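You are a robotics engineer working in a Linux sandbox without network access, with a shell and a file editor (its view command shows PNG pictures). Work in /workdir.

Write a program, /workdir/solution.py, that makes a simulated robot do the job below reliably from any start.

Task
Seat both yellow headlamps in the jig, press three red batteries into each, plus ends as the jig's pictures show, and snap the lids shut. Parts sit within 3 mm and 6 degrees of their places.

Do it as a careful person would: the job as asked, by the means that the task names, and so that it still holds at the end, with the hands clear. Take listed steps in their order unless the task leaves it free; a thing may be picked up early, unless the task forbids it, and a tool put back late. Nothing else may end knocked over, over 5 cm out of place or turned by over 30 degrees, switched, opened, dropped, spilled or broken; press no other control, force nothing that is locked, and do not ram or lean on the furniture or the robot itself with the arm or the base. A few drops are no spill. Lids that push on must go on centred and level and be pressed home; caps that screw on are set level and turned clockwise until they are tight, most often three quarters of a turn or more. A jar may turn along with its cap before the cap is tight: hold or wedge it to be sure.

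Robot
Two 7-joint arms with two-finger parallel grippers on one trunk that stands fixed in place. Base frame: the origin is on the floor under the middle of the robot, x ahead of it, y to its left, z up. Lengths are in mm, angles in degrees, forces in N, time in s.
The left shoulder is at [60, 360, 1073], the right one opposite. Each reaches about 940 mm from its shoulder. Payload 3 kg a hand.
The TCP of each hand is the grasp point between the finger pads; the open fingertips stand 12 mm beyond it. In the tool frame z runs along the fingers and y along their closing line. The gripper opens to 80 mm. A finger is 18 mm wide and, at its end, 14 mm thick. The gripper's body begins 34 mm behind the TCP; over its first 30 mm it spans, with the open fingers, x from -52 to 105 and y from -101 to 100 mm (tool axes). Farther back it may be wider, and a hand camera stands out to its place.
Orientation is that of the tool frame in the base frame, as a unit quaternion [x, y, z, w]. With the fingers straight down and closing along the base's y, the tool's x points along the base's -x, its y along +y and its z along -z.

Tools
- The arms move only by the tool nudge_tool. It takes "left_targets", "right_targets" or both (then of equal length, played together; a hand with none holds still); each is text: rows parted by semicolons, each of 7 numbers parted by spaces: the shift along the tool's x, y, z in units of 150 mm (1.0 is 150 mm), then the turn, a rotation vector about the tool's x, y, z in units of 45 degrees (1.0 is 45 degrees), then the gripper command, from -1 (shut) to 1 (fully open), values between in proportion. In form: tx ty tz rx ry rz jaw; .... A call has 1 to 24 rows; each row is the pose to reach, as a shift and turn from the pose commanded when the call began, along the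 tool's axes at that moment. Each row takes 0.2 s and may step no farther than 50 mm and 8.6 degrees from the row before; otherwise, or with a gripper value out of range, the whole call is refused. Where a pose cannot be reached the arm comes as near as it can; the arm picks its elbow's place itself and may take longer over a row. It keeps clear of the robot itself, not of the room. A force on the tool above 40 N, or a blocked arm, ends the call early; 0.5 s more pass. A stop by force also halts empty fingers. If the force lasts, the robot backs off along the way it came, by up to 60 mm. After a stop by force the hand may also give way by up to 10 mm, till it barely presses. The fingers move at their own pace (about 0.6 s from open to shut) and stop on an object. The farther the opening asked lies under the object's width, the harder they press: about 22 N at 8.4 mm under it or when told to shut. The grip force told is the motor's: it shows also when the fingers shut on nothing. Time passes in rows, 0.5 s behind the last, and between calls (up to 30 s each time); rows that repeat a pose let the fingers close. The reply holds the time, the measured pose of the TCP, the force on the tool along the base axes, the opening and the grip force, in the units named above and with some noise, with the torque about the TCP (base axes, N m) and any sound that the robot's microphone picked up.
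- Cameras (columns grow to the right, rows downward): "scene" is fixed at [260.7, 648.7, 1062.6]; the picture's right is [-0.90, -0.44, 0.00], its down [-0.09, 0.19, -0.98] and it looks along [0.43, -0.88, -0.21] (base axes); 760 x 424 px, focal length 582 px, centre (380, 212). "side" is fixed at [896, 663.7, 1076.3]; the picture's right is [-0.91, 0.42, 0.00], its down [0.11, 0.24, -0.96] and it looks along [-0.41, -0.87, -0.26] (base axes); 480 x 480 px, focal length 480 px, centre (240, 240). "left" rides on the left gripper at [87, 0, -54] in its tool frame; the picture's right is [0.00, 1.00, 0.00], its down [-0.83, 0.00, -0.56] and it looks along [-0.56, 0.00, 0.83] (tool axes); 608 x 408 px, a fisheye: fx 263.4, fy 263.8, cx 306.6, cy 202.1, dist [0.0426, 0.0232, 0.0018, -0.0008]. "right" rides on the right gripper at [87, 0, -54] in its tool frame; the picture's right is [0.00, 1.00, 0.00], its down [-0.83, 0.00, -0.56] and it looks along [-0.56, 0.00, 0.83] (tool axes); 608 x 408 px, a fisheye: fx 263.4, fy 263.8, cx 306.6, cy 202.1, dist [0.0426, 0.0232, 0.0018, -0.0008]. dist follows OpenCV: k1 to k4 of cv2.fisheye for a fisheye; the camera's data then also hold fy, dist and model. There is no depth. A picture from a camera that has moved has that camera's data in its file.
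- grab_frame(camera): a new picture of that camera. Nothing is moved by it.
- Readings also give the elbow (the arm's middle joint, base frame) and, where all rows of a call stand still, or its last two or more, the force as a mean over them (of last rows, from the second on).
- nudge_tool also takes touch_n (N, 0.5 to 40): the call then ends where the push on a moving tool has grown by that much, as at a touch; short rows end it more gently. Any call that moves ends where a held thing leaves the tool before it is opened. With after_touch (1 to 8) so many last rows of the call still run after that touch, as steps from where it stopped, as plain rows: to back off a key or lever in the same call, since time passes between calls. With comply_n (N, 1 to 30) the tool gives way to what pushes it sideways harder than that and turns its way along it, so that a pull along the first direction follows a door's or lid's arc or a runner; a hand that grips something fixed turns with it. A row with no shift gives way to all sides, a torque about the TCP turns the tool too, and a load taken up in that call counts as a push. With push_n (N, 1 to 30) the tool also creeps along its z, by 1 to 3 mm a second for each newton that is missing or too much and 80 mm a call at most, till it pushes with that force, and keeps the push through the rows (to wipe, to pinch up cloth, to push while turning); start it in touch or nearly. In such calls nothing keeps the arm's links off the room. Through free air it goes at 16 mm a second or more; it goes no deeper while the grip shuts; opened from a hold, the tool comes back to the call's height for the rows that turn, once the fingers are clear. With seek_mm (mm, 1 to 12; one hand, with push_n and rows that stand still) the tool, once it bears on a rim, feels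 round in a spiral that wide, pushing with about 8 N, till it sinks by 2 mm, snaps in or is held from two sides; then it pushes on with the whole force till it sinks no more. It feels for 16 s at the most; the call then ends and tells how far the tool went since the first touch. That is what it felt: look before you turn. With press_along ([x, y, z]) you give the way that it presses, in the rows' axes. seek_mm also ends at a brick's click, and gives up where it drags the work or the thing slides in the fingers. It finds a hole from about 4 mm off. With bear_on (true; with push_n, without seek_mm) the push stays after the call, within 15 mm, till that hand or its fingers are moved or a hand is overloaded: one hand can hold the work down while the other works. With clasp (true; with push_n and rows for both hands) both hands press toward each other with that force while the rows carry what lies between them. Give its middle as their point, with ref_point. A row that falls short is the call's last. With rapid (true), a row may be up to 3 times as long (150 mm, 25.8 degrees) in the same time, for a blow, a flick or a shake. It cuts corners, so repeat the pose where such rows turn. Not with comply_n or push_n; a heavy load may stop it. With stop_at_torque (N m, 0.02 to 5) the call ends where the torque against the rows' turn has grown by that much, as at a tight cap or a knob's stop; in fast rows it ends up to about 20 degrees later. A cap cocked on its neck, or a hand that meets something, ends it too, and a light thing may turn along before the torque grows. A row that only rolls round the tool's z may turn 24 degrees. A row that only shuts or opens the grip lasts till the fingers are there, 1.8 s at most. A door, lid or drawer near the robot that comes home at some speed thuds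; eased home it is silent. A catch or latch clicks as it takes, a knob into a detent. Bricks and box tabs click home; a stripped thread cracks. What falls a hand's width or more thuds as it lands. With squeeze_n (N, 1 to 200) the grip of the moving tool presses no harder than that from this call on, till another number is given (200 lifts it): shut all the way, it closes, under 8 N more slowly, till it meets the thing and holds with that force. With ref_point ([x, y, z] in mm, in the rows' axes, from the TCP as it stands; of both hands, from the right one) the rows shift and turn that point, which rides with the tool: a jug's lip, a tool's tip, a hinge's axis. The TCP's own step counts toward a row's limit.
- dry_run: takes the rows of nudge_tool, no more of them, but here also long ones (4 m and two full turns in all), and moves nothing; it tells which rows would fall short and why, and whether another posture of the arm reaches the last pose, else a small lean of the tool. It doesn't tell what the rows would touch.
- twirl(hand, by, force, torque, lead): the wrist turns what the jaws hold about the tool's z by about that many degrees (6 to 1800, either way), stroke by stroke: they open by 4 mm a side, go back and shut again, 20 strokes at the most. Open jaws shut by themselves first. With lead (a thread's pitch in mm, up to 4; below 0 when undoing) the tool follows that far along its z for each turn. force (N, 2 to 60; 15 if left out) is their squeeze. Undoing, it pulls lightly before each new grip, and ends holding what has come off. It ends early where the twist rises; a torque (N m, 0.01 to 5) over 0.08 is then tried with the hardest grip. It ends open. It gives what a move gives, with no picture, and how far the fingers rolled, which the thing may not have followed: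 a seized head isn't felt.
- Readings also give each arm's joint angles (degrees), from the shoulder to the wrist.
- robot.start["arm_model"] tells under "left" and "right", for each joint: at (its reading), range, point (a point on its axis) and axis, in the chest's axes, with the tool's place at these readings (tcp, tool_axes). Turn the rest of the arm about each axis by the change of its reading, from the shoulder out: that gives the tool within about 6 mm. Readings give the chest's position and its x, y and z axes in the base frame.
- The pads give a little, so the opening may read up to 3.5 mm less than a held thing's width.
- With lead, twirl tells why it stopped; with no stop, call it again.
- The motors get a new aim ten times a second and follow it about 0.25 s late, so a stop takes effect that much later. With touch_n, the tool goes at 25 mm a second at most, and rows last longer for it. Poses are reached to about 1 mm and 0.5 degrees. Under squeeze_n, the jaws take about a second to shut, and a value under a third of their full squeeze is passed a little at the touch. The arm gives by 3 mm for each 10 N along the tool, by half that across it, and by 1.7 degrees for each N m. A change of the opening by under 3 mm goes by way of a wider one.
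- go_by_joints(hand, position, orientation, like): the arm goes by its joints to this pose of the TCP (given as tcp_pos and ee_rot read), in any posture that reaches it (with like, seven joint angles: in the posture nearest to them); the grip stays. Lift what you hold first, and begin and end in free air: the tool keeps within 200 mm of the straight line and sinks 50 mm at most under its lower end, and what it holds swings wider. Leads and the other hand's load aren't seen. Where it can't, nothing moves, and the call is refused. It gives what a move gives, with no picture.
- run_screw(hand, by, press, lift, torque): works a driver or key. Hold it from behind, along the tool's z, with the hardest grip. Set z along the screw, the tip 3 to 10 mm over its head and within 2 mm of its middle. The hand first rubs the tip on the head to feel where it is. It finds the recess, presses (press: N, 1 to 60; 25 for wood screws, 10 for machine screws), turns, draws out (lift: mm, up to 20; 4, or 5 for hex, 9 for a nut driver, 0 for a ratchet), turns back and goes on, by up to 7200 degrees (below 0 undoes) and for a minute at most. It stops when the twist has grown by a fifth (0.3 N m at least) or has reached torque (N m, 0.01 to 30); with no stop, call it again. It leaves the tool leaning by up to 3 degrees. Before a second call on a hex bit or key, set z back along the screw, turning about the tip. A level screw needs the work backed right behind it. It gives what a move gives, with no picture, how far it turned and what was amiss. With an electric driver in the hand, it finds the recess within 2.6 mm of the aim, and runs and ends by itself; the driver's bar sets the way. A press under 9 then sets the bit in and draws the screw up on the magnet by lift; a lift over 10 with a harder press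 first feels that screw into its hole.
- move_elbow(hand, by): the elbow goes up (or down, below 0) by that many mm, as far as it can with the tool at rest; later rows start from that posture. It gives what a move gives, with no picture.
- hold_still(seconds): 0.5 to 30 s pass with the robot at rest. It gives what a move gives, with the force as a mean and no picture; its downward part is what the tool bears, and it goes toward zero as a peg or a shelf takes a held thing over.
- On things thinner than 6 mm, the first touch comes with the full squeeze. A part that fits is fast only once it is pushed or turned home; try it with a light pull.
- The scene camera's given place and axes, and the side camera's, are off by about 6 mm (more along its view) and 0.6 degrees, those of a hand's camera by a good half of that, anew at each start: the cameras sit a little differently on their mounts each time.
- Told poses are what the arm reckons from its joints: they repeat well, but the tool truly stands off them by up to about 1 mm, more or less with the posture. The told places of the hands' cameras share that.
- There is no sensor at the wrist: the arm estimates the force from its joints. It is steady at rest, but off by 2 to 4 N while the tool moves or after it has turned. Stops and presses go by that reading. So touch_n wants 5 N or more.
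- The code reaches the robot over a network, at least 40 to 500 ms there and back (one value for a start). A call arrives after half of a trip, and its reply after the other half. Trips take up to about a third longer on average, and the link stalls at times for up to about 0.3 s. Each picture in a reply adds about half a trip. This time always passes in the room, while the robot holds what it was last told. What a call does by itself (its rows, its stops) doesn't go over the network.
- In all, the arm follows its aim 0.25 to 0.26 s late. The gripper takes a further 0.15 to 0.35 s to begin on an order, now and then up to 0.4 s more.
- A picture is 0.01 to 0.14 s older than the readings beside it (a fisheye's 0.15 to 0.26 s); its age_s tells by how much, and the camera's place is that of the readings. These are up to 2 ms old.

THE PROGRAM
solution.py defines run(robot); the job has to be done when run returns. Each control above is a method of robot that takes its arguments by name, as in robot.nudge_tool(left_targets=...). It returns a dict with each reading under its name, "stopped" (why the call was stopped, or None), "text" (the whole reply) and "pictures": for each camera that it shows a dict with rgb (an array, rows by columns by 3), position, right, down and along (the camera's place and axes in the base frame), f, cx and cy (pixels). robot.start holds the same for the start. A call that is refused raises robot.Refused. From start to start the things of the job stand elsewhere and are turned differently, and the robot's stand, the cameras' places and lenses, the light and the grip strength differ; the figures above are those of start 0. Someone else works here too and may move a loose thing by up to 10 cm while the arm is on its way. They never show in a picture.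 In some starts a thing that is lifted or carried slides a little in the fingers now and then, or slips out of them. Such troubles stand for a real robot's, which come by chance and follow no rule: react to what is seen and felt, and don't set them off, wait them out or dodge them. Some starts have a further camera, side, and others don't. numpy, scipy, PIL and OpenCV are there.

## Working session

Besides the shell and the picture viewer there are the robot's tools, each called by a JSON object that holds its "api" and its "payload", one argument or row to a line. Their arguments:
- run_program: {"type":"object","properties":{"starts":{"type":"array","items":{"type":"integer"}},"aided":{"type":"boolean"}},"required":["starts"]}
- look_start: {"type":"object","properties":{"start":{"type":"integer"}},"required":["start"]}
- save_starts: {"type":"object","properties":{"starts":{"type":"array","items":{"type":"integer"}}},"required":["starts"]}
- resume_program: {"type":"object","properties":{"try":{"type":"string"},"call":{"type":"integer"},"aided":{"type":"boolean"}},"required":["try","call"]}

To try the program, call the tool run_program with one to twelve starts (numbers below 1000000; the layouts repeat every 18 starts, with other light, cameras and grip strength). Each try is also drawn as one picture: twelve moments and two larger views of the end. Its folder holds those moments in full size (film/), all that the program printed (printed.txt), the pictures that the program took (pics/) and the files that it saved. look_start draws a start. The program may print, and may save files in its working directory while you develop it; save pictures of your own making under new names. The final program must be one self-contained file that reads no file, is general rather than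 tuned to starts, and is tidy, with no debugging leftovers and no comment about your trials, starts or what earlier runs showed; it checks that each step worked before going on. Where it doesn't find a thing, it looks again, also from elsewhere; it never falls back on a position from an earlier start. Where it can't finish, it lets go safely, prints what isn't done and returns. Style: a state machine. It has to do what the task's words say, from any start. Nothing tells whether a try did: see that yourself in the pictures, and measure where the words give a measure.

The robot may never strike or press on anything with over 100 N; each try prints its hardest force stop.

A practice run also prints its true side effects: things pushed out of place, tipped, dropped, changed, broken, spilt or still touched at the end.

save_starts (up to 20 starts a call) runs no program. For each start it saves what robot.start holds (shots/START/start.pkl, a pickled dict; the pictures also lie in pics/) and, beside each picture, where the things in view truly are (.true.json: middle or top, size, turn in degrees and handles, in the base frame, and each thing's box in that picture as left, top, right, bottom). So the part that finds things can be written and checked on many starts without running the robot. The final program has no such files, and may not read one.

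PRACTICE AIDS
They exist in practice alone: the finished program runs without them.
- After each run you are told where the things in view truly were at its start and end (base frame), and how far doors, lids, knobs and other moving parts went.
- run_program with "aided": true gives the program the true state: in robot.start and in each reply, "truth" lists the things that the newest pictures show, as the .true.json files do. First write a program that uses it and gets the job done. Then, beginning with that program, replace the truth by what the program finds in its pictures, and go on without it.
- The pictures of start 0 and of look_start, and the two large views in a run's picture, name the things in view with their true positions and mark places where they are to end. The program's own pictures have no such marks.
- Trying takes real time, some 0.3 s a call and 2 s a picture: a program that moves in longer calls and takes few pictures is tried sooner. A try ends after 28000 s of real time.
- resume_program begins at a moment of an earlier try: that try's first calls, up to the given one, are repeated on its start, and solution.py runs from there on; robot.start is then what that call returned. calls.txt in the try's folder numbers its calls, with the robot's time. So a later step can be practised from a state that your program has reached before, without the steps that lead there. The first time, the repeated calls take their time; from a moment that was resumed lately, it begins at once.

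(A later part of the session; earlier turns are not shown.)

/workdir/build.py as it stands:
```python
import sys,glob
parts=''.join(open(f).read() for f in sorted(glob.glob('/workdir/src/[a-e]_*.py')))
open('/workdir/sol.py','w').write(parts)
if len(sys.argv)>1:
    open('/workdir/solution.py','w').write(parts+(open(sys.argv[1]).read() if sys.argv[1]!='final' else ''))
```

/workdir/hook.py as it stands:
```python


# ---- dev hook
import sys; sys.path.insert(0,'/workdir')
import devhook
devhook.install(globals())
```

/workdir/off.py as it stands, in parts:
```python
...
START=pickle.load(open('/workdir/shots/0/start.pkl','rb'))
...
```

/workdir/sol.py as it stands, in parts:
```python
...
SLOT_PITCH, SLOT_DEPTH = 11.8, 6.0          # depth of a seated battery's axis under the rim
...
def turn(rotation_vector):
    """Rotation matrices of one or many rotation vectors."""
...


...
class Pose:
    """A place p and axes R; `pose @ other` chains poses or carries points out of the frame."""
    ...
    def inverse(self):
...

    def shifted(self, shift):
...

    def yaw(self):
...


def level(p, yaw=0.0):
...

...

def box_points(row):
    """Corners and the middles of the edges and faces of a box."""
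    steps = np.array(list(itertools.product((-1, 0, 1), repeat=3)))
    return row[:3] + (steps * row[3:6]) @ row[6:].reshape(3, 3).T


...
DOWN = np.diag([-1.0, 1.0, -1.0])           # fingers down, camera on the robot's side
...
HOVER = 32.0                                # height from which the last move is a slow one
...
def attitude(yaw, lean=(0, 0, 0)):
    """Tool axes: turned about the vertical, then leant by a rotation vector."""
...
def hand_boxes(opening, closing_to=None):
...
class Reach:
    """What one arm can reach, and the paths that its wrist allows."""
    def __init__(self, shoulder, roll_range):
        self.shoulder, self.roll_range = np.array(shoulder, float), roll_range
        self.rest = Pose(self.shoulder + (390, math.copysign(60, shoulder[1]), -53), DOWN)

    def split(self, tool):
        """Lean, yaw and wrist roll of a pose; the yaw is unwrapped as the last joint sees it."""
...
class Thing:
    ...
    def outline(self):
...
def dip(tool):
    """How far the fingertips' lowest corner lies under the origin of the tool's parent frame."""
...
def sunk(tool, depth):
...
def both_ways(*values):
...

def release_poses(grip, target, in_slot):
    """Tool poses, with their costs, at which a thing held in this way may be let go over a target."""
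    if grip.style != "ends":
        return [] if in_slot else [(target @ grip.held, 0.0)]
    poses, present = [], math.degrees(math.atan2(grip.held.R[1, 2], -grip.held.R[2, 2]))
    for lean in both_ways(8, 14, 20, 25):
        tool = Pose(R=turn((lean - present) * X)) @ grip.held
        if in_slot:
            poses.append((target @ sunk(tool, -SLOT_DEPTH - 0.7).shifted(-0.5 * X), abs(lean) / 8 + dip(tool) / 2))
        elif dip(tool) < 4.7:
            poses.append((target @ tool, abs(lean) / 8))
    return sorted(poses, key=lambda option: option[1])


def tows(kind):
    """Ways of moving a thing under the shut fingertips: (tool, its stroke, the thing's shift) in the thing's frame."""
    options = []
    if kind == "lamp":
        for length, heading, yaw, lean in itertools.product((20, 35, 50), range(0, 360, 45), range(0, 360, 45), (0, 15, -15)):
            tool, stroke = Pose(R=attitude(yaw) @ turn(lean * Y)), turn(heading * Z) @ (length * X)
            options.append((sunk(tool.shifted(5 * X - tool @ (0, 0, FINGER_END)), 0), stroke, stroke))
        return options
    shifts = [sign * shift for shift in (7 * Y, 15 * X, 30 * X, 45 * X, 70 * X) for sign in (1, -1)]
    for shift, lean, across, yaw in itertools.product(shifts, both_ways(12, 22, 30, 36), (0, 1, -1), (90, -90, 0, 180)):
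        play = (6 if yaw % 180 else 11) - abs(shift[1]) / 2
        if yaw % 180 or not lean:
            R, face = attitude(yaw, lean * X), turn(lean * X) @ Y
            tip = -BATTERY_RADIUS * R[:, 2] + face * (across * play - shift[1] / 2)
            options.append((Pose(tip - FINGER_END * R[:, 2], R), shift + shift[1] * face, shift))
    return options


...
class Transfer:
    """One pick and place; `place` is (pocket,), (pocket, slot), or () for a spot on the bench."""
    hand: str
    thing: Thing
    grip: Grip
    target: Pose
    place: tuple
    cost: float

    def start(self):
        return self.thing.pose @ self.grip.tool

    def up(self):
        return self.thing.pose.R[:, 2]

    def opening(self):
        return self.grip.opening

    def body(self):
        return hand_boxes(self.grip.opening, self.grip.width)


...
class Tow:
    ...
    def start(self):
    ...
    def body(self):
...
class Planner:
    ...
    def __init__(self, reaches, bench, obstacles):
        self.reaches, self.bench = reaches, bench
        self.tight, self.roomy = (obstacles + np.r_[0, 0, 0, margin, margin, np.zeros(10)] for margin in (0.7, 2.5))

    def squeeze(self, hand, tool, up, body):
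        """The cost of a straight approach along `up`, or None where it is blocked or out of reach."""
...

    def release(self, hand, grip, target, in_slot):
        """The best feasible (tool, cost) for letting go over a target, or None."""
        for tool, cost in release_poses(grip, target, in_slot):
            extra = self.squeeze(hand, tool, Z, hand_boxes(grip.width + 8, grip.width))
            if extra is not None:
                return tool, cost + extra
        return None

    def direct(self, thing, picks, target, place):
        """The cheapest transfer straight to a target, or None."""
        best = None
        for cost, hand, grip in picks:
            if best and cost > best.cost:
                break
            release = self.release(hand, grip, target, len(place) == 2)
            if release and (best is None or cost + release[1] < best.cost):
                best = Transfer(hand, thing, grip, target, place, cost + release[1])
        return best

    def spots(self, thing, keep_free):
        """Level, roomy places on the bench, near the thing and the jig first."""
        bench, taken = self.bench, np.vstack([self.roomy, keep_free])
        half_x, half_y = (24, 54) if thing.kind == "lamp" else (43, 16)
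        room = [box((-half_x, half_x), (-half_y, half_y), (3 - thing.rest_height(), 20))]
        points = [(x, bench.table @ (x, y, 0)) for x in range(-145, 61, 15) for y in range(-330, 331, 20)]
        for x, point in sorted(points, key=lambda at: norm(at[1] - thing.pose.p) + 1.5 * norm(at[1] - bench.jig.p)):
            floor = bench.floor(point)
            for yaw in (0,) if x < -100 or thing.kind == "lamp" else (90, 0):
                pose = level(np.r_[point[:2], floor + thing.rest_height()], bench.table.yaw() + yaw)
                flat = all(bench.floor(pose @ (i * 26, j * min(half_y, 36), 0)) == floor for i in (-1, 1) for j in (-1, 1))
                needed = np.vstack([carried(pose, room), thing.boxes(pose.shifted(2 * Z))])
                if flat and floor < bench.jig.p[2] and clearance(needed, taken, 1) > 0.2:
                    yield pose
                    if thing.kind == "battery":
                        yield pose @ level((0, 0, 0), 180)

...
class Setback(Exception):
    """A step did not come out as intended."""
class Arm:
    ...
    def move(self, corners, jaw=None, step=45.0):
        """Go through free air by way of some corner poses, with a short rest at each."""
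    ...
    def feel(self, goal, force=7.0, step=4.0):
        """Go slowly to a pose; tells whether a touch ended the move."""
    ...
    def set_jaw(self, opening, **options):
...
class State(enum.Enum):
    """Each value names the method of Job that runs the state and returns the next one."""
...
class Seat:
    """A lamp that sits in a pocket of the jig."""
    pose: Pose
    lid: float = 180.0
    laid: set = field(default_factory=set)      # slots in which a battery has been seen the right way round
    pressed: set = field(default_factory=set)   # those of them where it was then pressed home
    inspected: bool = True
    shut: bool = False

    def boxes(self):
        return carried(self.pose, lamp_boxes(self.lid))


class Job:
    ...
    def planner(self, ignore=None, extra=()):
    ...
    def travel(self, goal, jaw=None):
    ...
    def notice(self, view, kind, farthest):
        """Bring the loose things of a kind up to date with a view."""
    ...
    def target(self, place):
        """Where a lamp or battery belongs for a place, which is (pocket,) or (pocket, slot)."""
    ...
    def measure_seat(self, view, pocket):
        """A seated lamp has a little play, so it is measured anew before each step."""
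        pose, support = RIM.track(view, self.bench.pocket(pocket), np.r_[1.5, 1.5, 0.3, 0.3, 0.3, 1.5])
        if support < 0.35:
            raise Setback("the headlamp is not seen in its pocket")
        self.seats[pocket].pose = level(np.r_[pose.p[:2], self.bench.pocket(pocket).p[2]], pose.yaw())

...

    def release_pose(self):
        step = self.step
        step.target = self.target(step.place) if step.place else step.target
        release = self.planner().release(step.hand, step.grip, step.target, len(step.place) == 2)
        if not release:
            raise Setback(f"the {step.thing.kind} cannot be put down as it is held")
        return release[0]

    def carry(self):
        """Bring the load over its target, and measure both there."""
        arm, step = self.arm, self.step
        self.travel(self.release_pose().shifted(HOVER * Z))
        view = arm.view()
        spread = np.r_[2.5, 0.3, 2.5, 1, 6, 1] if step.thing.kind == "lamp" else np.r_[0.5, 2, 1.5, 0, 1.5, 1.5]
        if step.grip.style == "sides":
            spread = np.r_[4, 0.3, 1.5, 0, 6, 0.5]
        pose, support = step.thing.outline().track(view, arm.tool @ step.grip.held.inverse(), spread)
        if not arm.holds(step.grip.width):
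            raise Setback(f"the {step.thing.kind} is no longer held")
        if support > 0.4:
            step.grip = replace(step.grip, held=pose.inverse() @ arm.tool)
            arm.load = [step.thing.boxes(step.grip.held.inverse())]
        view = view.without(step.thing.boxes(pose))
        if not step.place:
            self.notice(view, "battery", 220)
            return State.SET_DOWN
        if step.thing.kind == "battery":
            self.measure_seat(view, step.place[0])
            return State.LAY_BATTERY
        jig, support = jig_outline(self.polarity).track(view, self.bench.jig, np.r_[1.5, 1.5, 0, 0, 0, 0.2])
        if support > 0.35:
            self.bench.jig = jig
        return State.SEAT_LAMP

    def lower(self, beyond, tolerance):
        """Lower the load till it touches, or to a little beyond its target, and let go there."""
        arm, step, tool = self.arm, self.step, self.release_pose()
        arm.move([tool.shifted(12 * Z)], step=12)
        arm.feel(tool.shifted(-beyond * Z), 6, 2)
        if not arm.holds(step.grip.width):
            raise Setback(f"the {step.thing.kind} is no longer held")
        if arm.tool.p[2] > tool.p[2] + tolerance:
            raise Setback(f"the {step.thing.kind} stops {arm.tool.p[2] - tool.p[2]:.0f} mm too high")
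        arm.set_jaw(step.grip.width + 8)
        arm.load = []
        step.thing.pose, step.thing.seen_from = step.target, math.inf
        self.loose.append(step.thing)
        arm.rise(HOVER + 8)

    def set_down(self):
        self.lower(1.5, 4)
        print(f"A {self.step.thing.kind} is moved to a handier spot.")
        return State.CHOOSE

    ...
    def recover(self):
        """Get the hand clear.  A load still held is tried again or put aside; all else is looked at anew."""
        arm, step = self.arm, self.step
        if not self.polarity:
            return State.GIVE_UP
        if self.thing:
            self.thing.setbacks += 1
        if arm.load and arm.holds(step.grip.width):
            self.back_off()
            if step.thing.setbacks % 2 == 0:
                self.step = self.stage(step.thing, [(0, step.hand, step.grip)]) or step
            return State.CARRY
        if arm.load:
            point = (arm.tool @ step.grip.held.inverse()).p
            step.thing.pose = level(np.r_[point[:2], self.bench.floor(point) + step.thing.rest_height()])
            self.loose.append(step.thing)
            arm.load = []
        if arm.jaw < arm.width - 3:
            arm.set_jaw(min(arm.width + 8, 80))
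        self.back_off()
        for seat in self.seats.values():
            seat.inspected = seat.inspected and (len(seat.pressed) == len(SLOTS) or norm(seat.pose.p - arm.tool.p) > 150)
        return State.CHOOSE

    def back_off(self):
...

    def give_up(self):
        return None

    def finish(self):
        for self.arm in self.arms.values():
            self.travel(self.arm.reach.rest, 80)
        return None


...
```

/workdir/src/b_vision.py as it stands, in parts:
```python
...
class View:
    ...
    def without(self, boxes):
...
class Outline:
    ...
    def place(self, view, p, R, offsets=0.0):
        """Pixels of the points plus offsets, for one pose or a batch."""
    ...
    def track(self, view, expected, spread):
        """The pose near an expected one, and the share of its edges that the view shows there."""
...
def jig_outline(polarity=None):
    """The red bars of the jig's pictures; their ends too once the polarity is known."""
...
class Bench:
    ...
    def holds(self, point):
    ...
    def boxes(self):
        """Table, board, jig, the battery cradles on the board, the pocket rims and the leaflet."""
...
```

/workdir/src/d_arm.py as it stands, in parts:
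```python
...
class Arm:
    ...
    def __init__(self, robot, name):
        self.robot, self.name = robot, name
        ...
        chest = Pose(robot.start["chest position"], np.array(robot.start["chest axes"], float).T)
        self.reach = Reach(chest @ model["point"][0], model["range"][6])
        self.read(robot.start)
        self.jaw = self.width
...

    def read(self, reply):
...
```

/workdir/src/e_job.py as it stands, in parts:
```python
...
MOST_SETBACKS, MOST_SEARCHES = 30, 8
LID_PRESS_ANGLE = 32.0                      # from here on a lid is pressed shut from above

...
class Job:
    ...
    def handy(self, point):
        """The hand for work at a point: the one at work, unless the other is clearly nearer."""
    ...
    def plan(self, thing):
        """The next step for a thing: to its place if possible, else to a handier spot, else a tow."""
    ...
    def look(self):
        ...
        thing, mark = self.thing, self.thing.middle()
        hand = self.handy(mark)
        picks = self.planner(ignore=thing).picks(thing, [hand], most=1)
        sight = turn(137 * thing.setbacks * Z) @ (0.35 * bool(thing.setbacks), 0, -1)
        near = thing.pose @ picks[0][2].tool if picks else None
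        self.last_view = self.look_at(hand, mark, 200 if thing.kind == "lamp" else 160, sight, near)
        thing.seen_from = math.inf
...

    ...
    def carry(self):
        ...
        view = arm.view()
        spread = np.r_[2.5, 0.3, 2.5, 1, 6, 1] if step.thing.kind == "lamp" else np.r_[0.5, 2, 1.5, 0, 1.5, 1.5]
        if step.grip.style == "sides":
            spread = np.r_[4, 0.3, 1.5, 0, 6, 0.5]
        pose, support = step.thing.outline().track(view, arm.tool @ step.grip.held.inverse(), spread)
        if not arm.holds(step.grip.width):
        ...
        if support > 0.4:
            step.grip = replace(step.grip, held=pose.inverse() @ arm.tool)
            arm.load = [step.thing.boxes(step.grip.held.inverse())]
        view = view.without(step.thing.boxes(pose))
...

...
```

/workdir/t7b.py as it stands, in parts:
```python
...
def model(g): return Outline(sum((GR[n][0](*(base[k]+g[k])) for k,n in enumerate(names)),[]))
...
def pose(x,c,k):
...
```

```bash
cd /workdir && python - <<'E'
from off import *
for h in('left','right'):
    m=START['arm_model'][h]; print(h,{k:(np.array(v)[-1] if k in('at','range','axis','point') else v) for k,v in m.items()}); print(np.array(m['range']).tolist())
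E
grep -n "" runs/013_start0/calls.txt | sed -n '172,173p' | cut -c1-200
```

```text
left {'at': np.float64(17.61), 'range': array([-209.,  119.]), 'point': array([645.2, 183.1,  84.9]), 'axis': array([0., 0., 1.]), 'slides': [False, False, False, False, False, False, False], 'tcp': [645.2, 183.1, -15.1], 'tool_axes': [[-1.0, 0.0011, 0.0], [0.0011, 1.0, 0.0], [0.0, 0.0, -1.0]]}
[[-164.0, 164.0], [-99.0, 99.0], [-164.0, 164.0], [6.0, 174.0], [-164.0, 164.0], [-33.0, 179.0], [-209.0, 119.0]]
right {'at': np.float64(3.43), 'range': array([-209.,  119.]), 'point': array([ 509.9, -323.4,  126.5]), 'axis': array([ 0.,  0., -1.]), 'slides': [False, False, False, False, False, False, False], 'tcp': [509.9, -323.4, 26.5], 'tool_axes': [[-1.0, -0.0002, -0.0002], [-0.0002, 1.0, 0.0001], [0.0002, 0.0001, -1.0]]}
[[-164.0, 164.0], [-99.0, 99.0], [-164.0, 164.0], [6.0, 174.0], [-164.0, 164.0], [-33.0, 179.0], [-209.0, 119.0]]
172:172 340.2 s nudge_tool
173:173 341.7 s nudge_tool
```

```bash
cd /workdir && python - <<'E'
s=open('src/d_arm.py').read()
s=s.replace('''        self.reach = Reach(chest @ model["point"][0], model["range"][6])
''','''        roll_sense = -np.sign(np.dot(model["axis"][6], model["tool_axes"][2]))
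        self.reach = Reach(chest @ model["point"][0], np.sort(roll_sense * np.array(model["range"][6])))
''')
open('src/d_arm.py','w').write(s)
s=open('src/e_job.py').read()
def sub(a,b,n=1):
    global s
    assert a in s,a
    s=s.replace(a,b,n)
def between(a,b,new):
    global s
    i=s.index(a); j=s.index(b,i); s=s[:i]+new+s[j:]
between("        spread = np.r_[2.5, 0.3, 2.5, 1, 6, 1]","        pose, support = step.thing.outline().track","")
sub("arm.tool @ step.grip.held.inverse(), spread)","arm.tool @ step.grip.held.inverse(), SLIDES[step.grip.style])")
sub('''            step.grip = replace(step.grip, held=pose.inverse() @ arm.tool)
''','''            pose = pose if step.thing.kind == "lamp" else level(pose.p, pose.yaw())
            step.grip = replace(step.grip, held=pose.inverse() @ arm.tool)
''')
sub("LID_PRESS_ANGLE =",'''SLIDES = {"lamp": np.r_[2.5, 0.3, 2.5, 0, 6, 0.3],      # how far a thing may shift and turn in each style of grip
          "ends": np.r_[0.3, 2, 1.5, 0, 1.5, 1],
          "sides": np.r_[4, 0.3, 1.5, 0, 6, 0.3]}
LID_PRESS_ANGLE =''')
between("        hand = self.handy(mark)\n","        self.last_view = self.look_at",'''        draft = self.plan(thing)
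        hand, near = (draft.hand, draft.start()) if draft else (self.handy(mark), None)
        sight = turn(137 * thing.setbacks * Z) @ (0.35 * bool(thing.setbacks), 0, -1)
''')
open('src/e_job.py','w').write(s)
E
python build.py hook.py; cat > lg.sh <<'E'
#!/bin/bash
# lg.sh run from to
sed -n "${2:-1},${3:-9999}p" /workdir/runs/$1/log.txt | grep -v "pic v" | sed 's/ \+/ /g; s/stopped in row.*as was asked.*/TOUCH/' | cut -c1-${4:-170}
E
chmod +x lg.sh
```

```text
(no output)
```

{"api": "run_program", "payload": {
  "starts": [0],
  "aided": true
}}

```text
start 0: the program ran to its end; ended at 292 s after 155 calls; force stops 0; side effects: hl battery is still touched; picture: runs/014_start0/film.png
truly, at the start (base frame, mm): winter headlamp middle [568.0, 119.0, 750.0], turned 82.0 degrees; lithium battery middle [723.0, -392.0, 745.0], turned -98.0 degrees; lithium battery middle [568.0, -316.0, 745.0], turned 91.0 degrees; lithium battery middle [814.0, -192.0, 756.0], turned 16.0 degrees; winter headlamp middle [783.0, 120.0, 761.0], turned -159.0 degrees; lithium battery middle [581.0, -92.0, 745.0], turned 155.0 degrees; lithium battery middle [871.0, -311.0, 745.0], turned 83.0 degrees; lithium battery middle [650.0, -260.0, 756.0], turned -170.0 degrees; winter headlamp lid middle [608.0, 113.0, 757.0], turned to 180.0 degrees (shut 0.0, open 180.0); winter headlamp lid middle [768.0, 158.0, 768.0], turned to 180.0 degrees (shut 0.0, open 180.0); battery contact spring middle [576.0, 95.0, 757.0], slid to -0.0 (shut 0.0, open 3.0); headlamp button middle [546.0, 122.0, 749.0], slid to -0.0 (shut 0.0, open 2.0); lamp jig middle [718.0, -80.0, 762.0], turned -90.0 degrees; lamp kit board middle [725.0, -100.0, 751.0], turned -90.0 degrees
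truly, at the end (base frame, mm): winter headlamp middle [736.0, -129.0, 777.0], turned 90.0 degrees; lithium battery middle [723.0, -392.0, 745.0], turned -98.0 degrees; lithium battery middle [723.0, -28.0, 782.0], turned 91.0 degrees; lithium battery middle [748.0, -129.0, 782.0], turned 90.0 degrees; winter headlamp middle [735.0, -29.0, 777.0], turned 90.0 degrees; lithium battery middle [723.0, -129.0, 782.0], turned 90.0 degrees; lithium battery middle [693.0, -271.0, 789.0], turned 90.0 degrees; lithium battery middle [735.0, -130.0, 782.0], turned -90.0 degrees; battery contact spring middle [724.0, -154.0, 784.0], slid to 1.4 (shut 0.0, open 3.0); battery contact spring middle [748.0, -154.0, 784.0], slid to 1.4 (shut 0.0, open 3.0); headlamp button middle [714.0, -129.0, 776.0], slid to -0.0 (shut 0.0, open 2.0); winter headlamp lid middle [777.0, -129.0, 784.0], turned to 180.0 degrees (shut 0.0, open 180.0); battery contact spring middle [736.0, -105.0, 784.0], slid to 1.4 (shut 0.0, open 3.0); lamp kit board middle [725.0, -100.0, 751.0], turned -90.0 degrees; lamp jig middle [718.0, -80.0, 762.0], turned -90.0 degrees; battery contact spring middle [724.0, -53.0, 784.0], slid to 1.4 (shut 0.0, open 3.0)
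truly, parts that move: winter headlamp lid turns from 0 (shut) to 180 (open) degrees: 180 at the start, 180 to 180 on the way, 180 at the end; winter headlamp lid turns from 0 (shut) to 180 (open) degrees: 180 at the start, 180 to 180 on the way, 180 at the end; battery contact spring slides from 0 (shut) to 3 (open) mm: -0 at the start, -0 to 1.6 on the way, 1.4 at the end; headlamp button slides from 0 (shut) to 2 (open) mm: -0 at the start, -0 to -0 on the way, -0 at the end; winter headlamp lid turns from 0 (shut) to 180 (open) degrees: 180 at the start, 180 to 180 on the way, 180 at the end; winter headlamp lid turns from 0 (shut) to 180 (open) degrees: 180 at the start, 180 to 180 on the way, 180 at the end
A battery is moved to a handier spot.
A headlamp is seated.
A headlamp is seated.
A battery is pressed in.
A battery is pressed in.
A battery is pressed in.
A battery is pressed in.
Setback in SET_DOWN: the battery cannot be put down as it is held
Setback in CARRY: the battery cannot be put down as it is held
Setback in CARRY: the battery cannot be put down as it is held
Setback in CARRY: the battery cannot be put down as it is held
Setback in CARRY: the battery cannot be put down as it is held
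Setback in CARRY: the battery cannot be put down as it is held
Setback in CARRY: the battery cannot be put down as it is held
Setback in CARRY: the battery cannot be put down as it is held
Setback in CARRY: the battery cannot be put down as it is held
Setback in CARRY: the battery cannot be put down as it is held
Setback in CARRY: the battery cannot be put down as it is held
Setback in CARRY: the battery cannot be put down as it is held
Setback in CARRY: the battery cannot be put down as it is held
Setback in CARRY: the battery cannot be put down as it is held
Setback in CARRY: the battery cannot be put down as it is held
Setback in CARRY: the battery cannot be put down as it is held
Setback in CARRY: the battery cannot be put down as it is held
Setback in CARRY: the battery cannot be put down as it is held
Setback in CARRY: the battery cannot be put down as it is held
Setback in CARRY: the battery cannot be put down as it is held
Setback in CARRY: the battery cannot be put down as it is held
Setback in CARRY: the battery cannot be put down as it is held
Setback in CARRY: the battery cannot be put down as it is held
Setback in CARRY: the battery cannot be put down as it is held
Setback in CARRY: the battery cannot be put down as it is held
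Setback in CARRY: the battery cannot be put down as it is held
Setback in CARRY: the battery cannot be put down as it is held
Setback in CARRY: the battery cannot be put down as it is held
Setback in CARRY: the battery cannot be put down as it is held
Setback in CARRY: the battery cannot be put down as it is held
Not done: the right headlamp's lid is not shut; the left headlamp holds only 1 seated batteries and is open
```

```bash
cd /workdir && n=$(grep -n '!!' runs/014_start0/log.txt | head -1 | cut -d: -f1); ./lg.sh 014_start0 $((n-24)) $((n+2)); grep -E "plan " runs/014_start0/log.txt | sed 's/ \+/ /g'; grep -A3 "^carry" runs/014_start0/log.txt | grep "track BAT" | sed 's/ \+/ /g'
```

```text
 track RIM [734.7 -28.6 788.7] d [-0.5 1.1 0.3] [ 0.1 -0. -0.3] sup 0.55 TRUE [735.0, -29.0, 777.0] y90.0 t0
 track BATTERY [722.9 -28.1 782.9] d [ 0.4 -0.1 -1. ] [0. 2. 1.] sup 1.00 TRUE [723.0, -28.0, 782.0] y91.0 t3
 track BATTERY [734.7 -28.1 784. ] d [-0.5 0. 0.1] [ 0. -0.2 0. ] sup 0.03 TRUE [723.0, -28.0, 782.0] y91.0 t3
 track BATTERY [746.5 -28.7 783.3] d [-0.1 -0. -0.5] [-0. 1.5 -0. ] sup 0.03 TRUE [723.0, -28.0, 782.0] y91.0 t3
choose; loose [('b', 870, -311, 745, 0), ('b', 723, -392, 745, 0)]
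look [ 869.5 -310.6 745.3]
 plan right sides open 32 [ 693.2 -269.9 756.6] cost 10.1 0.3s
 #146 t=276 r [ 819.4 -267.3 841. ] yaw 123 lean 12 f [ 1.2 -0.9 0.7] w 80.0 
 plan right sides open 32 [ 693.2 -269.9 756.6] cost 10.1 0.3s
aim 
 #148 t=282 r [ 870.1 -309. 788.2] yaw 63 lean 25 f [ 1.9 -0.9 1. ] w 32.5 
 tri [ 872. -311.4 745.6] -> [ 871.9 -311.1 744.5] yaw 83 tilt 1 [ 78. 100.] TRUE [871.0, -311.0, 745.0] y83.0 t41
 #150 t=284 r [ 870.6 -309.3 772.8] yaw 63 lean 25 f [ 1.5 -1.1 1.1] w 32.5 
grasp 
 #151 t=285 r [ 870.3 -309. 755.6] yaw 63 lean 25 f [-0.6 1. 1.6] w 32.5 
 #152 t=287 r [ 870.2 -309. 755.6] yaw 63 lean 25 f [-0.6 0.7 1.4] w 9.1 
 #153 t=289 r [ 870.2 -308.8 787.7] yaw 63 lean 25 f [-1.3 0.1 -0.4] w 9.1 
carry 
 #154 t=291 r [ 693.1 -268.7 799.3] yaw 90 lean 25 f [-1.1 0.9 0.2] w 9.1 
 track BATTERY [ 693.1 -269.3 790.2] d [ 1.3 -0. 1.5] [ 0. -3.8 -0. ] sup 0.45 TRUE [693.0, -271.0, 789.0] y90.0 t64
set_down 
 !! Setback('the battery cannot be put down as it is held')
recover 
carry 
 plan right sides open 24 [ 572.9 -130.2 745.6] cost 3.8 1.1s
 plan right sides open 24 [ 572.9 -130.2 745.6] cost 3.8 1.6s
 plan right lamp open 80 (0,) cost 0.0 0.2s
 plan right lamp open 80 (0,) cost 0.0 0.2s
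 plan left lamp open 80 (1,) cost 2.0 0.0s
 plan left lamp open 80 (1,) cost 0.0 0.0s
 plan NONE
 plan right ends open 52 (0, 0) cost 12.4 0.9s
 plan right ends open 52 (0, 0) cost 12.7 0.9s
 plan right ends open 57 (0, 1) cost 2.5 0.5s
 plan right ends open 57 (0, 1) cost 3.1 0.5s
 plan right ends open 52 (0, 2) cost 3.0 0.8s
 plan right ends open 52 (0, 2) cost 3.0 1.1s
 plan right ends open 57 (1, 0) cost 1.8 0.5s
 plan right ends open 57 (1, 0) cost 1.8 0.5s
 plan right sides open 32 [ 693.2 -269.9 756.6] cost 10.1 0.3s
 plan right sides open 32 [ 693.2 -269.9 756.6] cost 10.1 0.3s
 track BATTERY [ 572.2 -129. 777.6] d [-1.1 0. -0.3] [0. 0.3 0.1] sup 0.55 TRUE [573.0, -129.0, 777.0] y0.0 t2
 track BATTERY [ 724.2 -130.7 824.9] d [ 0. -0.8 -0.4] [ 0. -0.4 -0.2] sup 1.00 TRUE [724.0, -131.0, 825.0] y89.0 t1
 track BATTERY [ 735.6 -130. 825.2] d [ 0. 0.1 -0.2] [-0. 0.4 -0.1] sup 0.82 TRUE [735.0, -130.0, 825.0] y-91.0 t0
 track BATTERY [ 746.3 -129.7 824.6] d [0.1 0.4 0. ] [ 0. -0.9 0.5] sup 0.75 TRUE [747.0, -130.0, 824.0] y91.0 t0
 track BATTERY [723.9 -30.8 823. ] d [ 0.1 -0.1 -0.5] [-0. -0.2 0.1] sup 0.82 TRUE [724.0, -31.0, 822.0] y90.0 t1
 track BATTERY [ 693.1 -269.3 790.2] d [ 1.3 -0. 1.5] [ 0. -3.8 -0. ] sup 0.45 TRUE [693.0, -271.0, 789.0] y90.0 t64
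```

```bash
cd /workdir && cat > ed.py <<'E'
class F:
    def __init__(s,n): s.p='/workdir/src/'+{'a':'a_geometry','b':'b_vision','c':'c_planning','d':'d_arm','e':'e_job'}[n]+'.py'; s.s=open(s.p).read()
    def __enter__(s): return s
    def __exit__(s,t,*a):
        if t is None: open(s.p,'w').write(s.s)
    def sub(s,a,b,n=1):
        assert a in s.s,a
        s.s=s.s.replace(a,b,n)
    def between(s,a,b,new):
        i=s.s.index(a); j=s.s.index(b,i); s.s=s.s[:i]+new+s.s[j:]
E
python - <<'E'
from ed import F
with F('c') as f:
    f.between("def release_poses(","def tows(",'''def release_pose(grip, target, lean, in_slot):
    """Where the tool lets go over a target.  A battery held by its ends may be rolled to any lean;
    over a slot it is dropped from where the fingertips just clear the rim."""
    if grip.style != "ends":
        return target @ grip.held
    present = math.degrees(math.atan2(grip.held.R[1, 2], -grip.held.R[2, 2]))
    tool = Pose(R=turn((lean - present) * X)) @ grip.held
    return target @ (sunk(tool, -SLOT_DEPTH - 0.7).shifted(-0.5 * X) if in_slot else tool)


''')
    f.sub('''    place: tuple
    cost: float

''','''    place: tuple
    lean: float
    cost: float

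    def end(self):
        return release_pose(self.grip, self.target, self.lean, len(self.place) == 2)

''')
    f.between("    def release(self","    def spots(",'''    def direct(self, thing, picks, target, place):
        """The cheapest transfer straight to a target, or None."""
        best = None
        for cost, hand, grip in picks:
            if best and cost > best.cost:
                break
            if grip.style == "sides" and place:
                continue
            for lean in both_ways(8, 14, 20, 25) if grip.style == "ends" else [0]:
                transfer = Transfer(hand, thing, grip, target, place, lean, cost + abs(lean) / 8)
                extra = self.squeeze(hand, transfer.end(), Z, hand_boxes(grip.width + 8, grip.width))
                if extra is not None:
                    transfer.cost += extra + (len(place) == 2) * dip(target.inverse() @ transfer.end() @ Pose()) * 0
                    best = transfer if best is None or transfer.cost < best.cost else best
                    break
        return best

''')
    f.sub(" + (len(place) == 2) * dip(target.inverse() @ transfer.end() @ Pose()) * 0"," + (len(place) == 2) * drop(transfer) / 2")
    f.sub('''    def up(self):
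        return self.thing.pose.R[:, 2]
''','''    def drop(self):
        """How far the thing still has to fall when it is let go."""
        return (self.end() @ self.grip.held.inverse()).p[2] - self.target.p[2]

    def up(self):
        return self.thing.pose.R[:, 2]
''')
    f.sub("transfer.cost += extra + (len(place) == 2) * drop(transfer) / 2","transfer.cost += extra + max(0.0, transfer.drop() - 10) / 2")
    f.sub('''        self.rest = Pose(self.shoulder + (390, math.copysign(60, shoulder[1]), -53), DOWN)
''','''        self.rest = Pose(self.shoulder + (390, math.copysign(60, shoulder[1]), -53), DOWN)
        self.watch = self.shoulder + (560, -math.copysign(170, shoulder[1]), -40)
''')
with F('e') as f:
    f.between("    def release_pose(self):","    def lower(",'''    def carry(self):
        """Bring the load over its target, and measure both there."""
        arm, step = self.arm, self.step
        self.travel(step.end().shifted(HOVER * Z))
        view, pose = arm.view(), arm.tool @ step.grip.held.inverse()
        if not arm.holds(step.grip.width):
            raise Setback(f"the {step.thing.kind} is no longer held")
        if not step.place:
            self.notice(view.without(step.thing.boxes(pose) + margin(6)), "battery", 220)
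            if self.planner().squeeze(step.hand, step.end().shifted(Z), Z, arm.body(step.grip.width + 8)) is None:
                raise Setback("the chosen spot is taken")
            return State.SET_DOWN
        pose, support = step.thing.outline().track(view, pose, SLIDES[step.thing.kind])
        if support < 0.35:
            raise Setback(f"the {step.thing.kind} has shifted in the fingers")
        step.grip = replace(step.grip, held=(pose if step.thing.kind == "lamp" else level(pose.p, pose.yaw())).inverse() @ arm.tool)
        view = view.without(step.thing.boxes(pose))
        if step.thing.kind == "battery":
            self.measure_seat(view, step.place[0])
        else:
            jig, support = jig_outline(self.polarity).track(view, self.bench.jig, np.r_[1.5, 1.5, 0, 0, 0, 0.2])
            self.bench.jig = jig if support > 0.35 else self.bench.jig
        step.target = self.target(step.place)
        return State.LAY_BATTERY if step.thing.kind == "battery" else State.SEAT_LAMP

''')
    f.sub("arm, step, tool = self.arm, self.step, self.release_pose()","arm, step, tool = self.arm, self.step, self.step.end()")
    f.sub("self.lower(1.5, 4)","self.lower(3, 8)")
    f.between("SLIDES =","LID_PRESS_ANGLE =",'''SLIDES = {"lamp": np.r_[2.5, 0.3, 2.5, 0, 6, 0.3],      # how far a held thing may shift and turn, in its own axes
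          "battery": np.r_[0.3, 2, 1.5, 0, 1.5, 1]}
''')
    f.sub('''    inspected: bool = True
''','''    inspected: bool = True
    unseen: int = 0                             # views in a row that did not show it
''')
    f.sub('''        if support < 0.35:
            raise Setback("the headlamp is not seen in its pocket")
        self.seats[pocket].pose =''','''        seat = self.seats[pocket]
        if support < 0.35:
            seat.unseen += 1
            if seat.unseen > 3 and not self.arm.load:
                del self.seats[pocket]
                self.bench.occupied.remove(pocket)
            raise Setback("the headlamp is not seen in its pocket")
        seat.unseen = 0
        seat.pose =''')
    f.sub('''        if not self.polarity:
            return State.GIVE_UP
''','''        if not self.polarity:
            for arm in sorted(self.arms.values(), key=lambda arm: arm is not self.arm):
                arm.move([Pose(arm.reach.watch, attitude(30 * (self.setbacks % 3 - 1)))], 80)
            return State.LOCATE if self.setbacks < 6 else State.GIVE_UP
''')
    f.between("        if arm.jaw < arm.width - 3:\n","        for seat in self.seats.values():\n            seat.inspected = seat","        self.let_go()\n")
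    f.between("    def give_up(","    def finish(",'''    def let_go(self):
        arm = self.arm
        arm.load = []
        if arm.jaw < arm.width - 3:
            arm.set_jaw(min(arm.width + 8, 80))
        self.back_off()

    def give_up(self):
        """Lower whatever is still held till it touches, and let go."""
        if not self.polarity:
            return None
        if self.arm.load:
            self.arm.feel(self.arm.tool.shifted((self.bench.table.p[2] - self.arm.tool.p[2]) * Z))
        self.let_go()
        return State.FINISH

''')
    f.sub("            self.loose.append(step.thing)\n            arm.load = []\n","            self.loose.append(step.thing)\n")
with F('a') as f:
    f.sub("def box_points(",'''def margin(width):
    """Added to boxes, it widens them sideways."""
    return np.r_[0, 0, 0, width, width, np.zeros(10)]


def box_points(''')
with F('c') as f:
    f.sub("self.tight, self.roomy = (obstacles + np.r_[0, 0, 0, margin, margin, np.zeros(10)] for margin in (0.7, 2.5))","self.tight, self.roomy = obstacles + margin(0.7), obstacles + margin(2.5)")
E
python build.py hook.py
```

```text
(no output)
```

{"api": "run_program", "payload": {
  "starts": [0],
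  "aided": true
}}

```text
start 0: the program ran to its end; ended at 827 s after 378 calls; force stops 0; side effects: none; picture: runs/015_start0/film.png
truly, at the start (base frame, mm): winter headlamp middle [568.0, 119.0, 750.0], turned 82.0 degrees; lithium battery middle [723.0, -392.0, 745.0], turned -98.0 degrees; lithium battery middle [568.0, -316.0, 745.0], turned 91.0 degrees; lithium battery middle [814.0, -192.0, 756.0], turned 16.0 degrees; winter headlamp middle [783.0, 120.0, 761.0], turned -159.0 degrees; lithium battery middle [581.0, -92.0, 745.0], turned 155.0 degrees; lithium battery middle [871.0, -311.0, 745.0], turned 83.0 degrees; lithium battery middle [650.0, -260.0, 756.0], turned -170.0 degrees; winter headlamp lid middle [608.0, 113.0, 757.0], turned to 180.0 degrees (shut 0.0, open 180.0); winter headlamp lid middle [768.0, 158.0, 768.0], turned to 180.0 degrees (shut 0.0, open 180.0); battery contact spring middle [576.0, 95.0, 757.0], slid to -0.0 (shut 0.0, open 3.0); headlamp button middle [546.0, 122.0, 749.0], slid to -0.0 (shut 0.0, open 2.0); lamp jig middle [718.0, -80.0, 762.0], turned -90.0 degrees; lamp kit board middle [725.0, -100.0, 751.0], turned -90.0 degrees
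truly, at the end (base frame, mm): winter headlamp middle [735.0, -129.0, 777.0], turned 90.0 degrees; lithium battery middle [748.0, -29.0, 782.0], turned 90.0 degrees; lithium battery middle [736.0, -30.0, 782.0], turned -90.0 degrees; lithium battery middle [723.0, -128.0, 782.0], turned 90.0 degrees; winter headlamp middle [736.0, -29.0, 777.0], turned 90.0 degrees; lithium battery middle [724.0, -29.0, 782.0], turned 90.0 degrees; lithium battery middle [747.0, -128.0, 782.0], turned 90.0 degrees; lithium battery middle [736.0, -130.0, 782.0], turned -90.0 degrees; battery contact spring middle [723.0, -153.0, 784.0], slid to 1.4 (shut 0.0, open 3.0)
truly, parts that move: winter headlamp lid turns from 0 (shut) to 180 (open) degrees: 180 at the start, 180 to 180 on the way, 180 at the end; winter headlamp lid turns from 0 (shut) to 180 (open) degrees: 180 at the start, 180 to 180 on the way, 180 at the end; battery contact spring slides from 0 (shut) to 3 (open) mm: -0 at the start, -0 to 1.6 on the way, 1.4 at the end; headlamp button slides from 0 (shut) to 2 (open) mm: -0 at the start, -0 to -0 on the way, -0 at the end; winter headlamp lid turns from 0 (shut) to 180 (open) degrees: 180 at the start, -0 to 180 on the way, -0 at the end; winter headlamp lid turns from 0 (shut) to 180 (open) degrees: 180 at the start, 180 to 180 on the way, 180 at the end; winter headlamp lid turns from 0 (shut) to 180 (open) degrees: 180 at the start, 56.6 to 180 on the way, 56.6 at the end; winter headlamp lid turns from 0 (shut) to 180 (open) degrees: 180 at the start, -0 to 180 on the way, -0 at the end
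A battery is moved to a handier spot.
A headlamp is seated.
A headlamp is seated.
A battery is pressed in.
A battery is pressed in.
A battery is pressed in.
A battery is moved to a handier spot.
A battery is pressed in.
A battery is pressed in.
A battery is pressed in.
A lid is snapped shut.
Setback in SNAP_LID: the lid has not snapped shut
Setback in SWING_LID: the jaws closed to 0 mm on the lid
Setback in SWING_LID: the jaws closed to 0 mm on the lid
Setback in SWING_LID: the jaws closed to 0 mm on the lid
Setback in SWING_LID: the jaws closed to 1 mm on the lid
Setback in SWING_LID: the jaws closed to 0 mm on the lid
Setback in SWING_LID: the jaws closed to 0 mm on the lid
Setback in SWING_LID: the jaws closed to 0 mm on the lid
Setback in SWING_LID: the jaws closed to 0 mm on the lid
Setback in SWING_LID: the jaws closed to 0 mm on the lid
Setback in SWING_LID: the jaws closed to 0 mm on the lid
Setback in SWING_LID: the jaws closed to 0 mm on the lid
Setback in SWING_LID: the jaws closed to 0 mm on the lid
Setback in SWING_LID: the jaws closed to 0 mm on the lid
Setback in SWING_LID: the jaws closed to 0 mm on the lid
Setback in SWING_LID: the jaws closed to 0 mm on the lid
Setback in SWING_LID: the jaws closed to 0 mm on the lid
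Setback in SWING_LID: the jaws closed to 0 mm on the lid
Setback in SWING_LID: the jaws closed to 0 mm on the lid
Setback in SWING_LID: the jaws closed to 0 mm on the lid
Setback in SWING_LID: the jaws closed to 0 mm on the lid
Setback in SWING_LID: the jaws closed to 0 mm on the lid
Setback in SWING_LID: the jaws closed to 0 mm on the lid
Setback in SWING_LID: the jaws closed to 0 mm on the lid
Setback in SWING_LID: the jaws closed to 0 mm on the lid
Setback in SWING_LID: the jaws closed to 0 mm on the lid
Setback in SWING_LID: the jaws closed to 0 mm on the lid
Setback in SWING_LID: the jaws closed to 0 mm on the lid
Setback in SWING_LID: the jaws closed to 0 mm on the lid
Setback in SWING_LID: the jaws closed to 0 mm on the lid
Not done: the left headlamp's lid is not shut
```

```bash
cd /workdir && n=$(grep -n '^swing_lid' runs/015_start0/log.txt | head -1 | cut -d: -f1); sed -n "$n,$((n+82))p" runs/015_start0/log.txt | sed 's/ \+/ /g; s/stopped in row.*as was asked; the c/TOUCH/' | cut -c1-150
```

```text
swing_lid 
 #208 t=395 r [ 782.9 -128.7 827. ] yaw 180 lean 0 f [ 1.4 -0.2 -1.1] w 75.4 
 #209 t=398 r [ 783.4 -129.1 784.7] yaw 179 lean 0 f [-0.1 0.3 1.3] w 75.4 
 #210 t=400 r [ 784.1 -128.8 785.2] yaw 179 lean 0 f [0.1 0.2 1. ] w 65.2 
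 #211 t=403 r [ 779.2 -128.9 804.1] yaw 180 lean 40 f [-0.2 1. 0.9] w 65.2 
 #212 t=405 r [ 779.2 -128.8 804.1] yaw 180 lean 40 f [-0.6 0.9 0.7] w 76.2 
 #213 t=408 r [ 779.1 -129.3 803.9] yaw 180 lean 0 f [ 0.6 0.5 -1. ] w 76.2 
 #214 t=410 r [ 779.1 -129.3 803.9] yaw 180 lean 0 f [ 1.1 0.3 -1.1] w 65.5 
 #215 t=413 r [ 763.7 -129. 815.4] yaw 179 lean 40 f [-1.3 2.8 1.9] w 65.5 
 #216 t=414 r [ 763.7 -129. 815.4] yaw 179 lean 40 f [-1.3 2.1 1.4] w 76.6 
 #217 t=417 r [ 763.8 -129.2 814.9] yaw 180 lean 0 f [-0.4 0.1 -0.1] w 76.6 
 #218 t=419 r [ 763.5 -128.6 814.9] yaw 180 lean 0 f [-0.2 -0.6 0.2] w 65.5 
 #219 t=422 r [ 744.6 -128.8 813.9] yaw 180 lean 40 f [-1.5 2.3 -1.2] w 65.5 
 #220 t=423 r [ 744.6 -128.9 813.9] yaw 180 lean 40 f [-0.8 2. -1.4] w 75.4 
 #221 t=426 r [ 744.2 -128.5 813.7] yaw 179 lean 0 f [ 0. -0.1 0.1] w 75.4 
 #222 t=428 r [ 744.2 -128.6 813.8] yaw 179 lean 0 f [-0.4 0. 0.3] w 65.5 
 #223 t=430 r [ 733.8 -128.5 805.9] yaw 180 lean 28 f [-0.9 1.7 -0.2] w 65.5 
 #224 t=432 r [ 733.9 -128.6 805.9] yaw 180 lean 28 f [-0.2 1.6 -0.1] w 75.6 
 #225 t=434 r [ 733.4 -128.9 845.7] yaw 180 lean 28 f [0.4 0.2 1.2] w 75.6 
 #226 t=437 r [ 735.3 -145.6 881.7] yaw 119 lean 12 f [0.4 1.8 0.9] w 79.6 
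 pic v049
 lid 32.0 [([740.0, -129.0, 802.0], 30.8)]
snap_lid 
 #228 t=440 r [ 729.4 -128.7 854.7] yaw 180 lean 12 f [0.9 0.5 1.8] w 0.0 
 #229 t=442 r [ 729.5 -128.8 840. ] yaw 180 lean 12 f [0.4 0.7 0.7] w 0.0 
 #230 t=446 r [ 728.8 -128.3 806.9] yaw 180 lean 12 f [-2. -2.2 5. ] w 0.0 ['heard: click']
 #231 t=448 r [ 729.4 -128.4 843.3] yaw 180 lean 12 f [-1. 0.2 -1.7] w 0.0 
 #232 t=451 r [ 735. -146. 881.1] yaw 120 lean 12 f [-0.9 -1.5 -1. ] w 80.0 
 pic v050
 lid 6.0 [([735.0, -129.0, 792.0], -0.0)]
choose; loose []
swing_lid 
 #234 t=455 r [784.6 -29.6 826.8] yaw 179 lean 0 f [-0.3 1.1 0.6] w 76.0 
 #235 t=458 r [783.5 -30.4 785.5] yaw 179 lean 0 f [ 0.6 0.2 -0.6] w 76.0 
 #236 t=460 r [783.6 -30.4 785.7] yaw 179 lean 0 f [ 0.7 0.4 -0.6] w 65.4 
 #237 t=463 r [779.7 -29.8 804.2] yaw 179 lean 40 f [-2.1 -0.5 -2.3] w 65.4 
 #238 t=465 r [779.7 -29.7 804.2] yaw 179 lean 40 f [-1.5 -0.5 -1.8] w 76.4 
 #239 t=467 r [779.1 -29.3 803.5] yaw 180 lean 0 f [-0.4 -0.8 0. ] w 76.4 
 #240 t=469 r [779.1 -29.4 803.4] yaw 180 lean 0 f [-0.8 -0.4 -0.4] w 65.5 
 #241 t=472 r [763.8 -30.2 815.5] yaw 179 lean 40 f [ 0.2 -0.5 -0.2] w 65.5 
 #242 t=474 r [763.8 -30.3 815.5] yaw 179 lean 40 f [ 0.5 -0.5 -0.3] w 75.4 
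 #243 t=476 r [764.2 -29.3 815.1] yaw 179 lean 0 f [-0.8 -0.9 -0.7] w 75.4 
 #244 t=478 r [764.3 -29.4 815.3] yaw 179 lean 0 f [-0.4 -1. -1. ] w 65.5 
 #245 t=481 r [744.4 -28.8 814.4] yaw 179 lean 40 f [-1.2 -2. 0.7] w 65.5 
 #246 t=483 r [744.4 -29.2 813.9] yaw 179 lean 40 f [-2.7 -1.5 -0.1] w 75.4 
 #247 t=486 r [744.9 -29.7 813.5] yaw 179 lean 0 f [ 0.9 -0.1 0. ] w 75.4 
 #248 t=488 r [744.9 -29.7 813.6] yaw 179 lean 0 f [ 1. -0.4 -0.4] w 65.5 
 #249 t=490 r [734.3 -28.7 806.3] yaw 180 lean 28 f [ 0.4 -0.7 0.7] w 65.5 
 #250 t=492 r [734.4 -28.9 806.2] yaw 180 lean 28 f [ 0.4 -1.2 0.6] w 76.6 
 #251 t=494 r [733.8 -29.1 845.6] yaw 180 lean 28 f [ 0.8 -0.8 -0.8] w 76.6 
 #252 t=496 r [729.9 -38.1 900.6] yaw 209 lean 0 f [ 1.2 -0.6 0. ] w 80.0 
 pic v051
 lid 40.0 [([740.0, -30.0, 801.0], 28.7), ([735.0, -129.0, 792.0], -0.0)]
snap_lid 
 #254 t=499 r [729.6 -29.7 855.6] yaw 179 lean 12 f [-0.5 -1.4 -1.5] w 0.0 
 #255 t=500 r [730.1 -29.4 839.4] yaw 179 lean 12 f [ 0.8 -2.7 -0.2] w 0.0 
 #256 t=505 r [729.5 -28.7 807. ] yaw 179 lean 12 f [-2. 2.4 2. ] w 0.0 stopped in row 19 (right hand): the force on the tool changed by as much as wa
 #257 t=507 r [729.1 -29.1 846.6] yaw 179 lean 12 f [ 0.6 1.1 -0.1] w 0.0 
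 #258 t=510 r [730.6 -38. 900.5] yaw 209 lean 0 f [-1.5 1.9 1.1] w 80.0 
 pic v052
 lid 40.0 [([735.0, -29.0, 792.0], -0.0), ([735.0, -129.0, 792.0], -0.0)]
 !! Setback('the lid has not snapped shut')
recover 
choose; loose []
swing_lid 
 #260 t=512 r [736.9 -28.9 850.3] yaw 179 lean 0 f [-2. 1. -1.2] w 75.8 
 #261 t=515 r [736.5 -29.5 808.6] yaw 179 lean 0 f [1.3 1.2 2.7] w 75.8 
 #262 t=520 r [736.5 -29.9 808.2] yaw 179 lean 0 f [1.8 1.3 1.1] w 0.0 
 !! Setback('the jaws closed to 0 mm on the lid')
recover 
 #263 t=521 r [736.6 -29.2 840.5] yaw 179 lean 0 f [ 1.5 -0.2 0.3] w 0.0 
choose; loose []
swing_lid 
 #264 t=523 r [736.2 -29.5 850.4] yaw 179 lean 0 f [1.7 0.5 1.3] w 76.0 
 #265 t=526 r [736.7 -29.9 808.3] yaw 179 lean 0 f [0.4 0. 0.7] w 76.0 
 #266 t=530 r [736.8 -29.9 808.5] yaw 179 lean 0 f [ 0.2 -0.1 0.1] w 0.0 
 !! Setback('the jaws closed to 0 mm on the lid')
recover 
 #267 t=532 r [736.7 -29.1 840.8] yaw 179 lean 0 f [-0.2 0.7 0.1] w 0.0 
choose; loose []
swing_lid 
 #268 t=533 r [736.8 -29.4 850.6] yaw 179 lean 0 f [-1.2 0.2 0. ] w 75.8 
 #269 t=536 r [736. -29.5 808.5] yaw 180 lean 0 f [ 0.9 -0.8 0. ] w 75.8 
```

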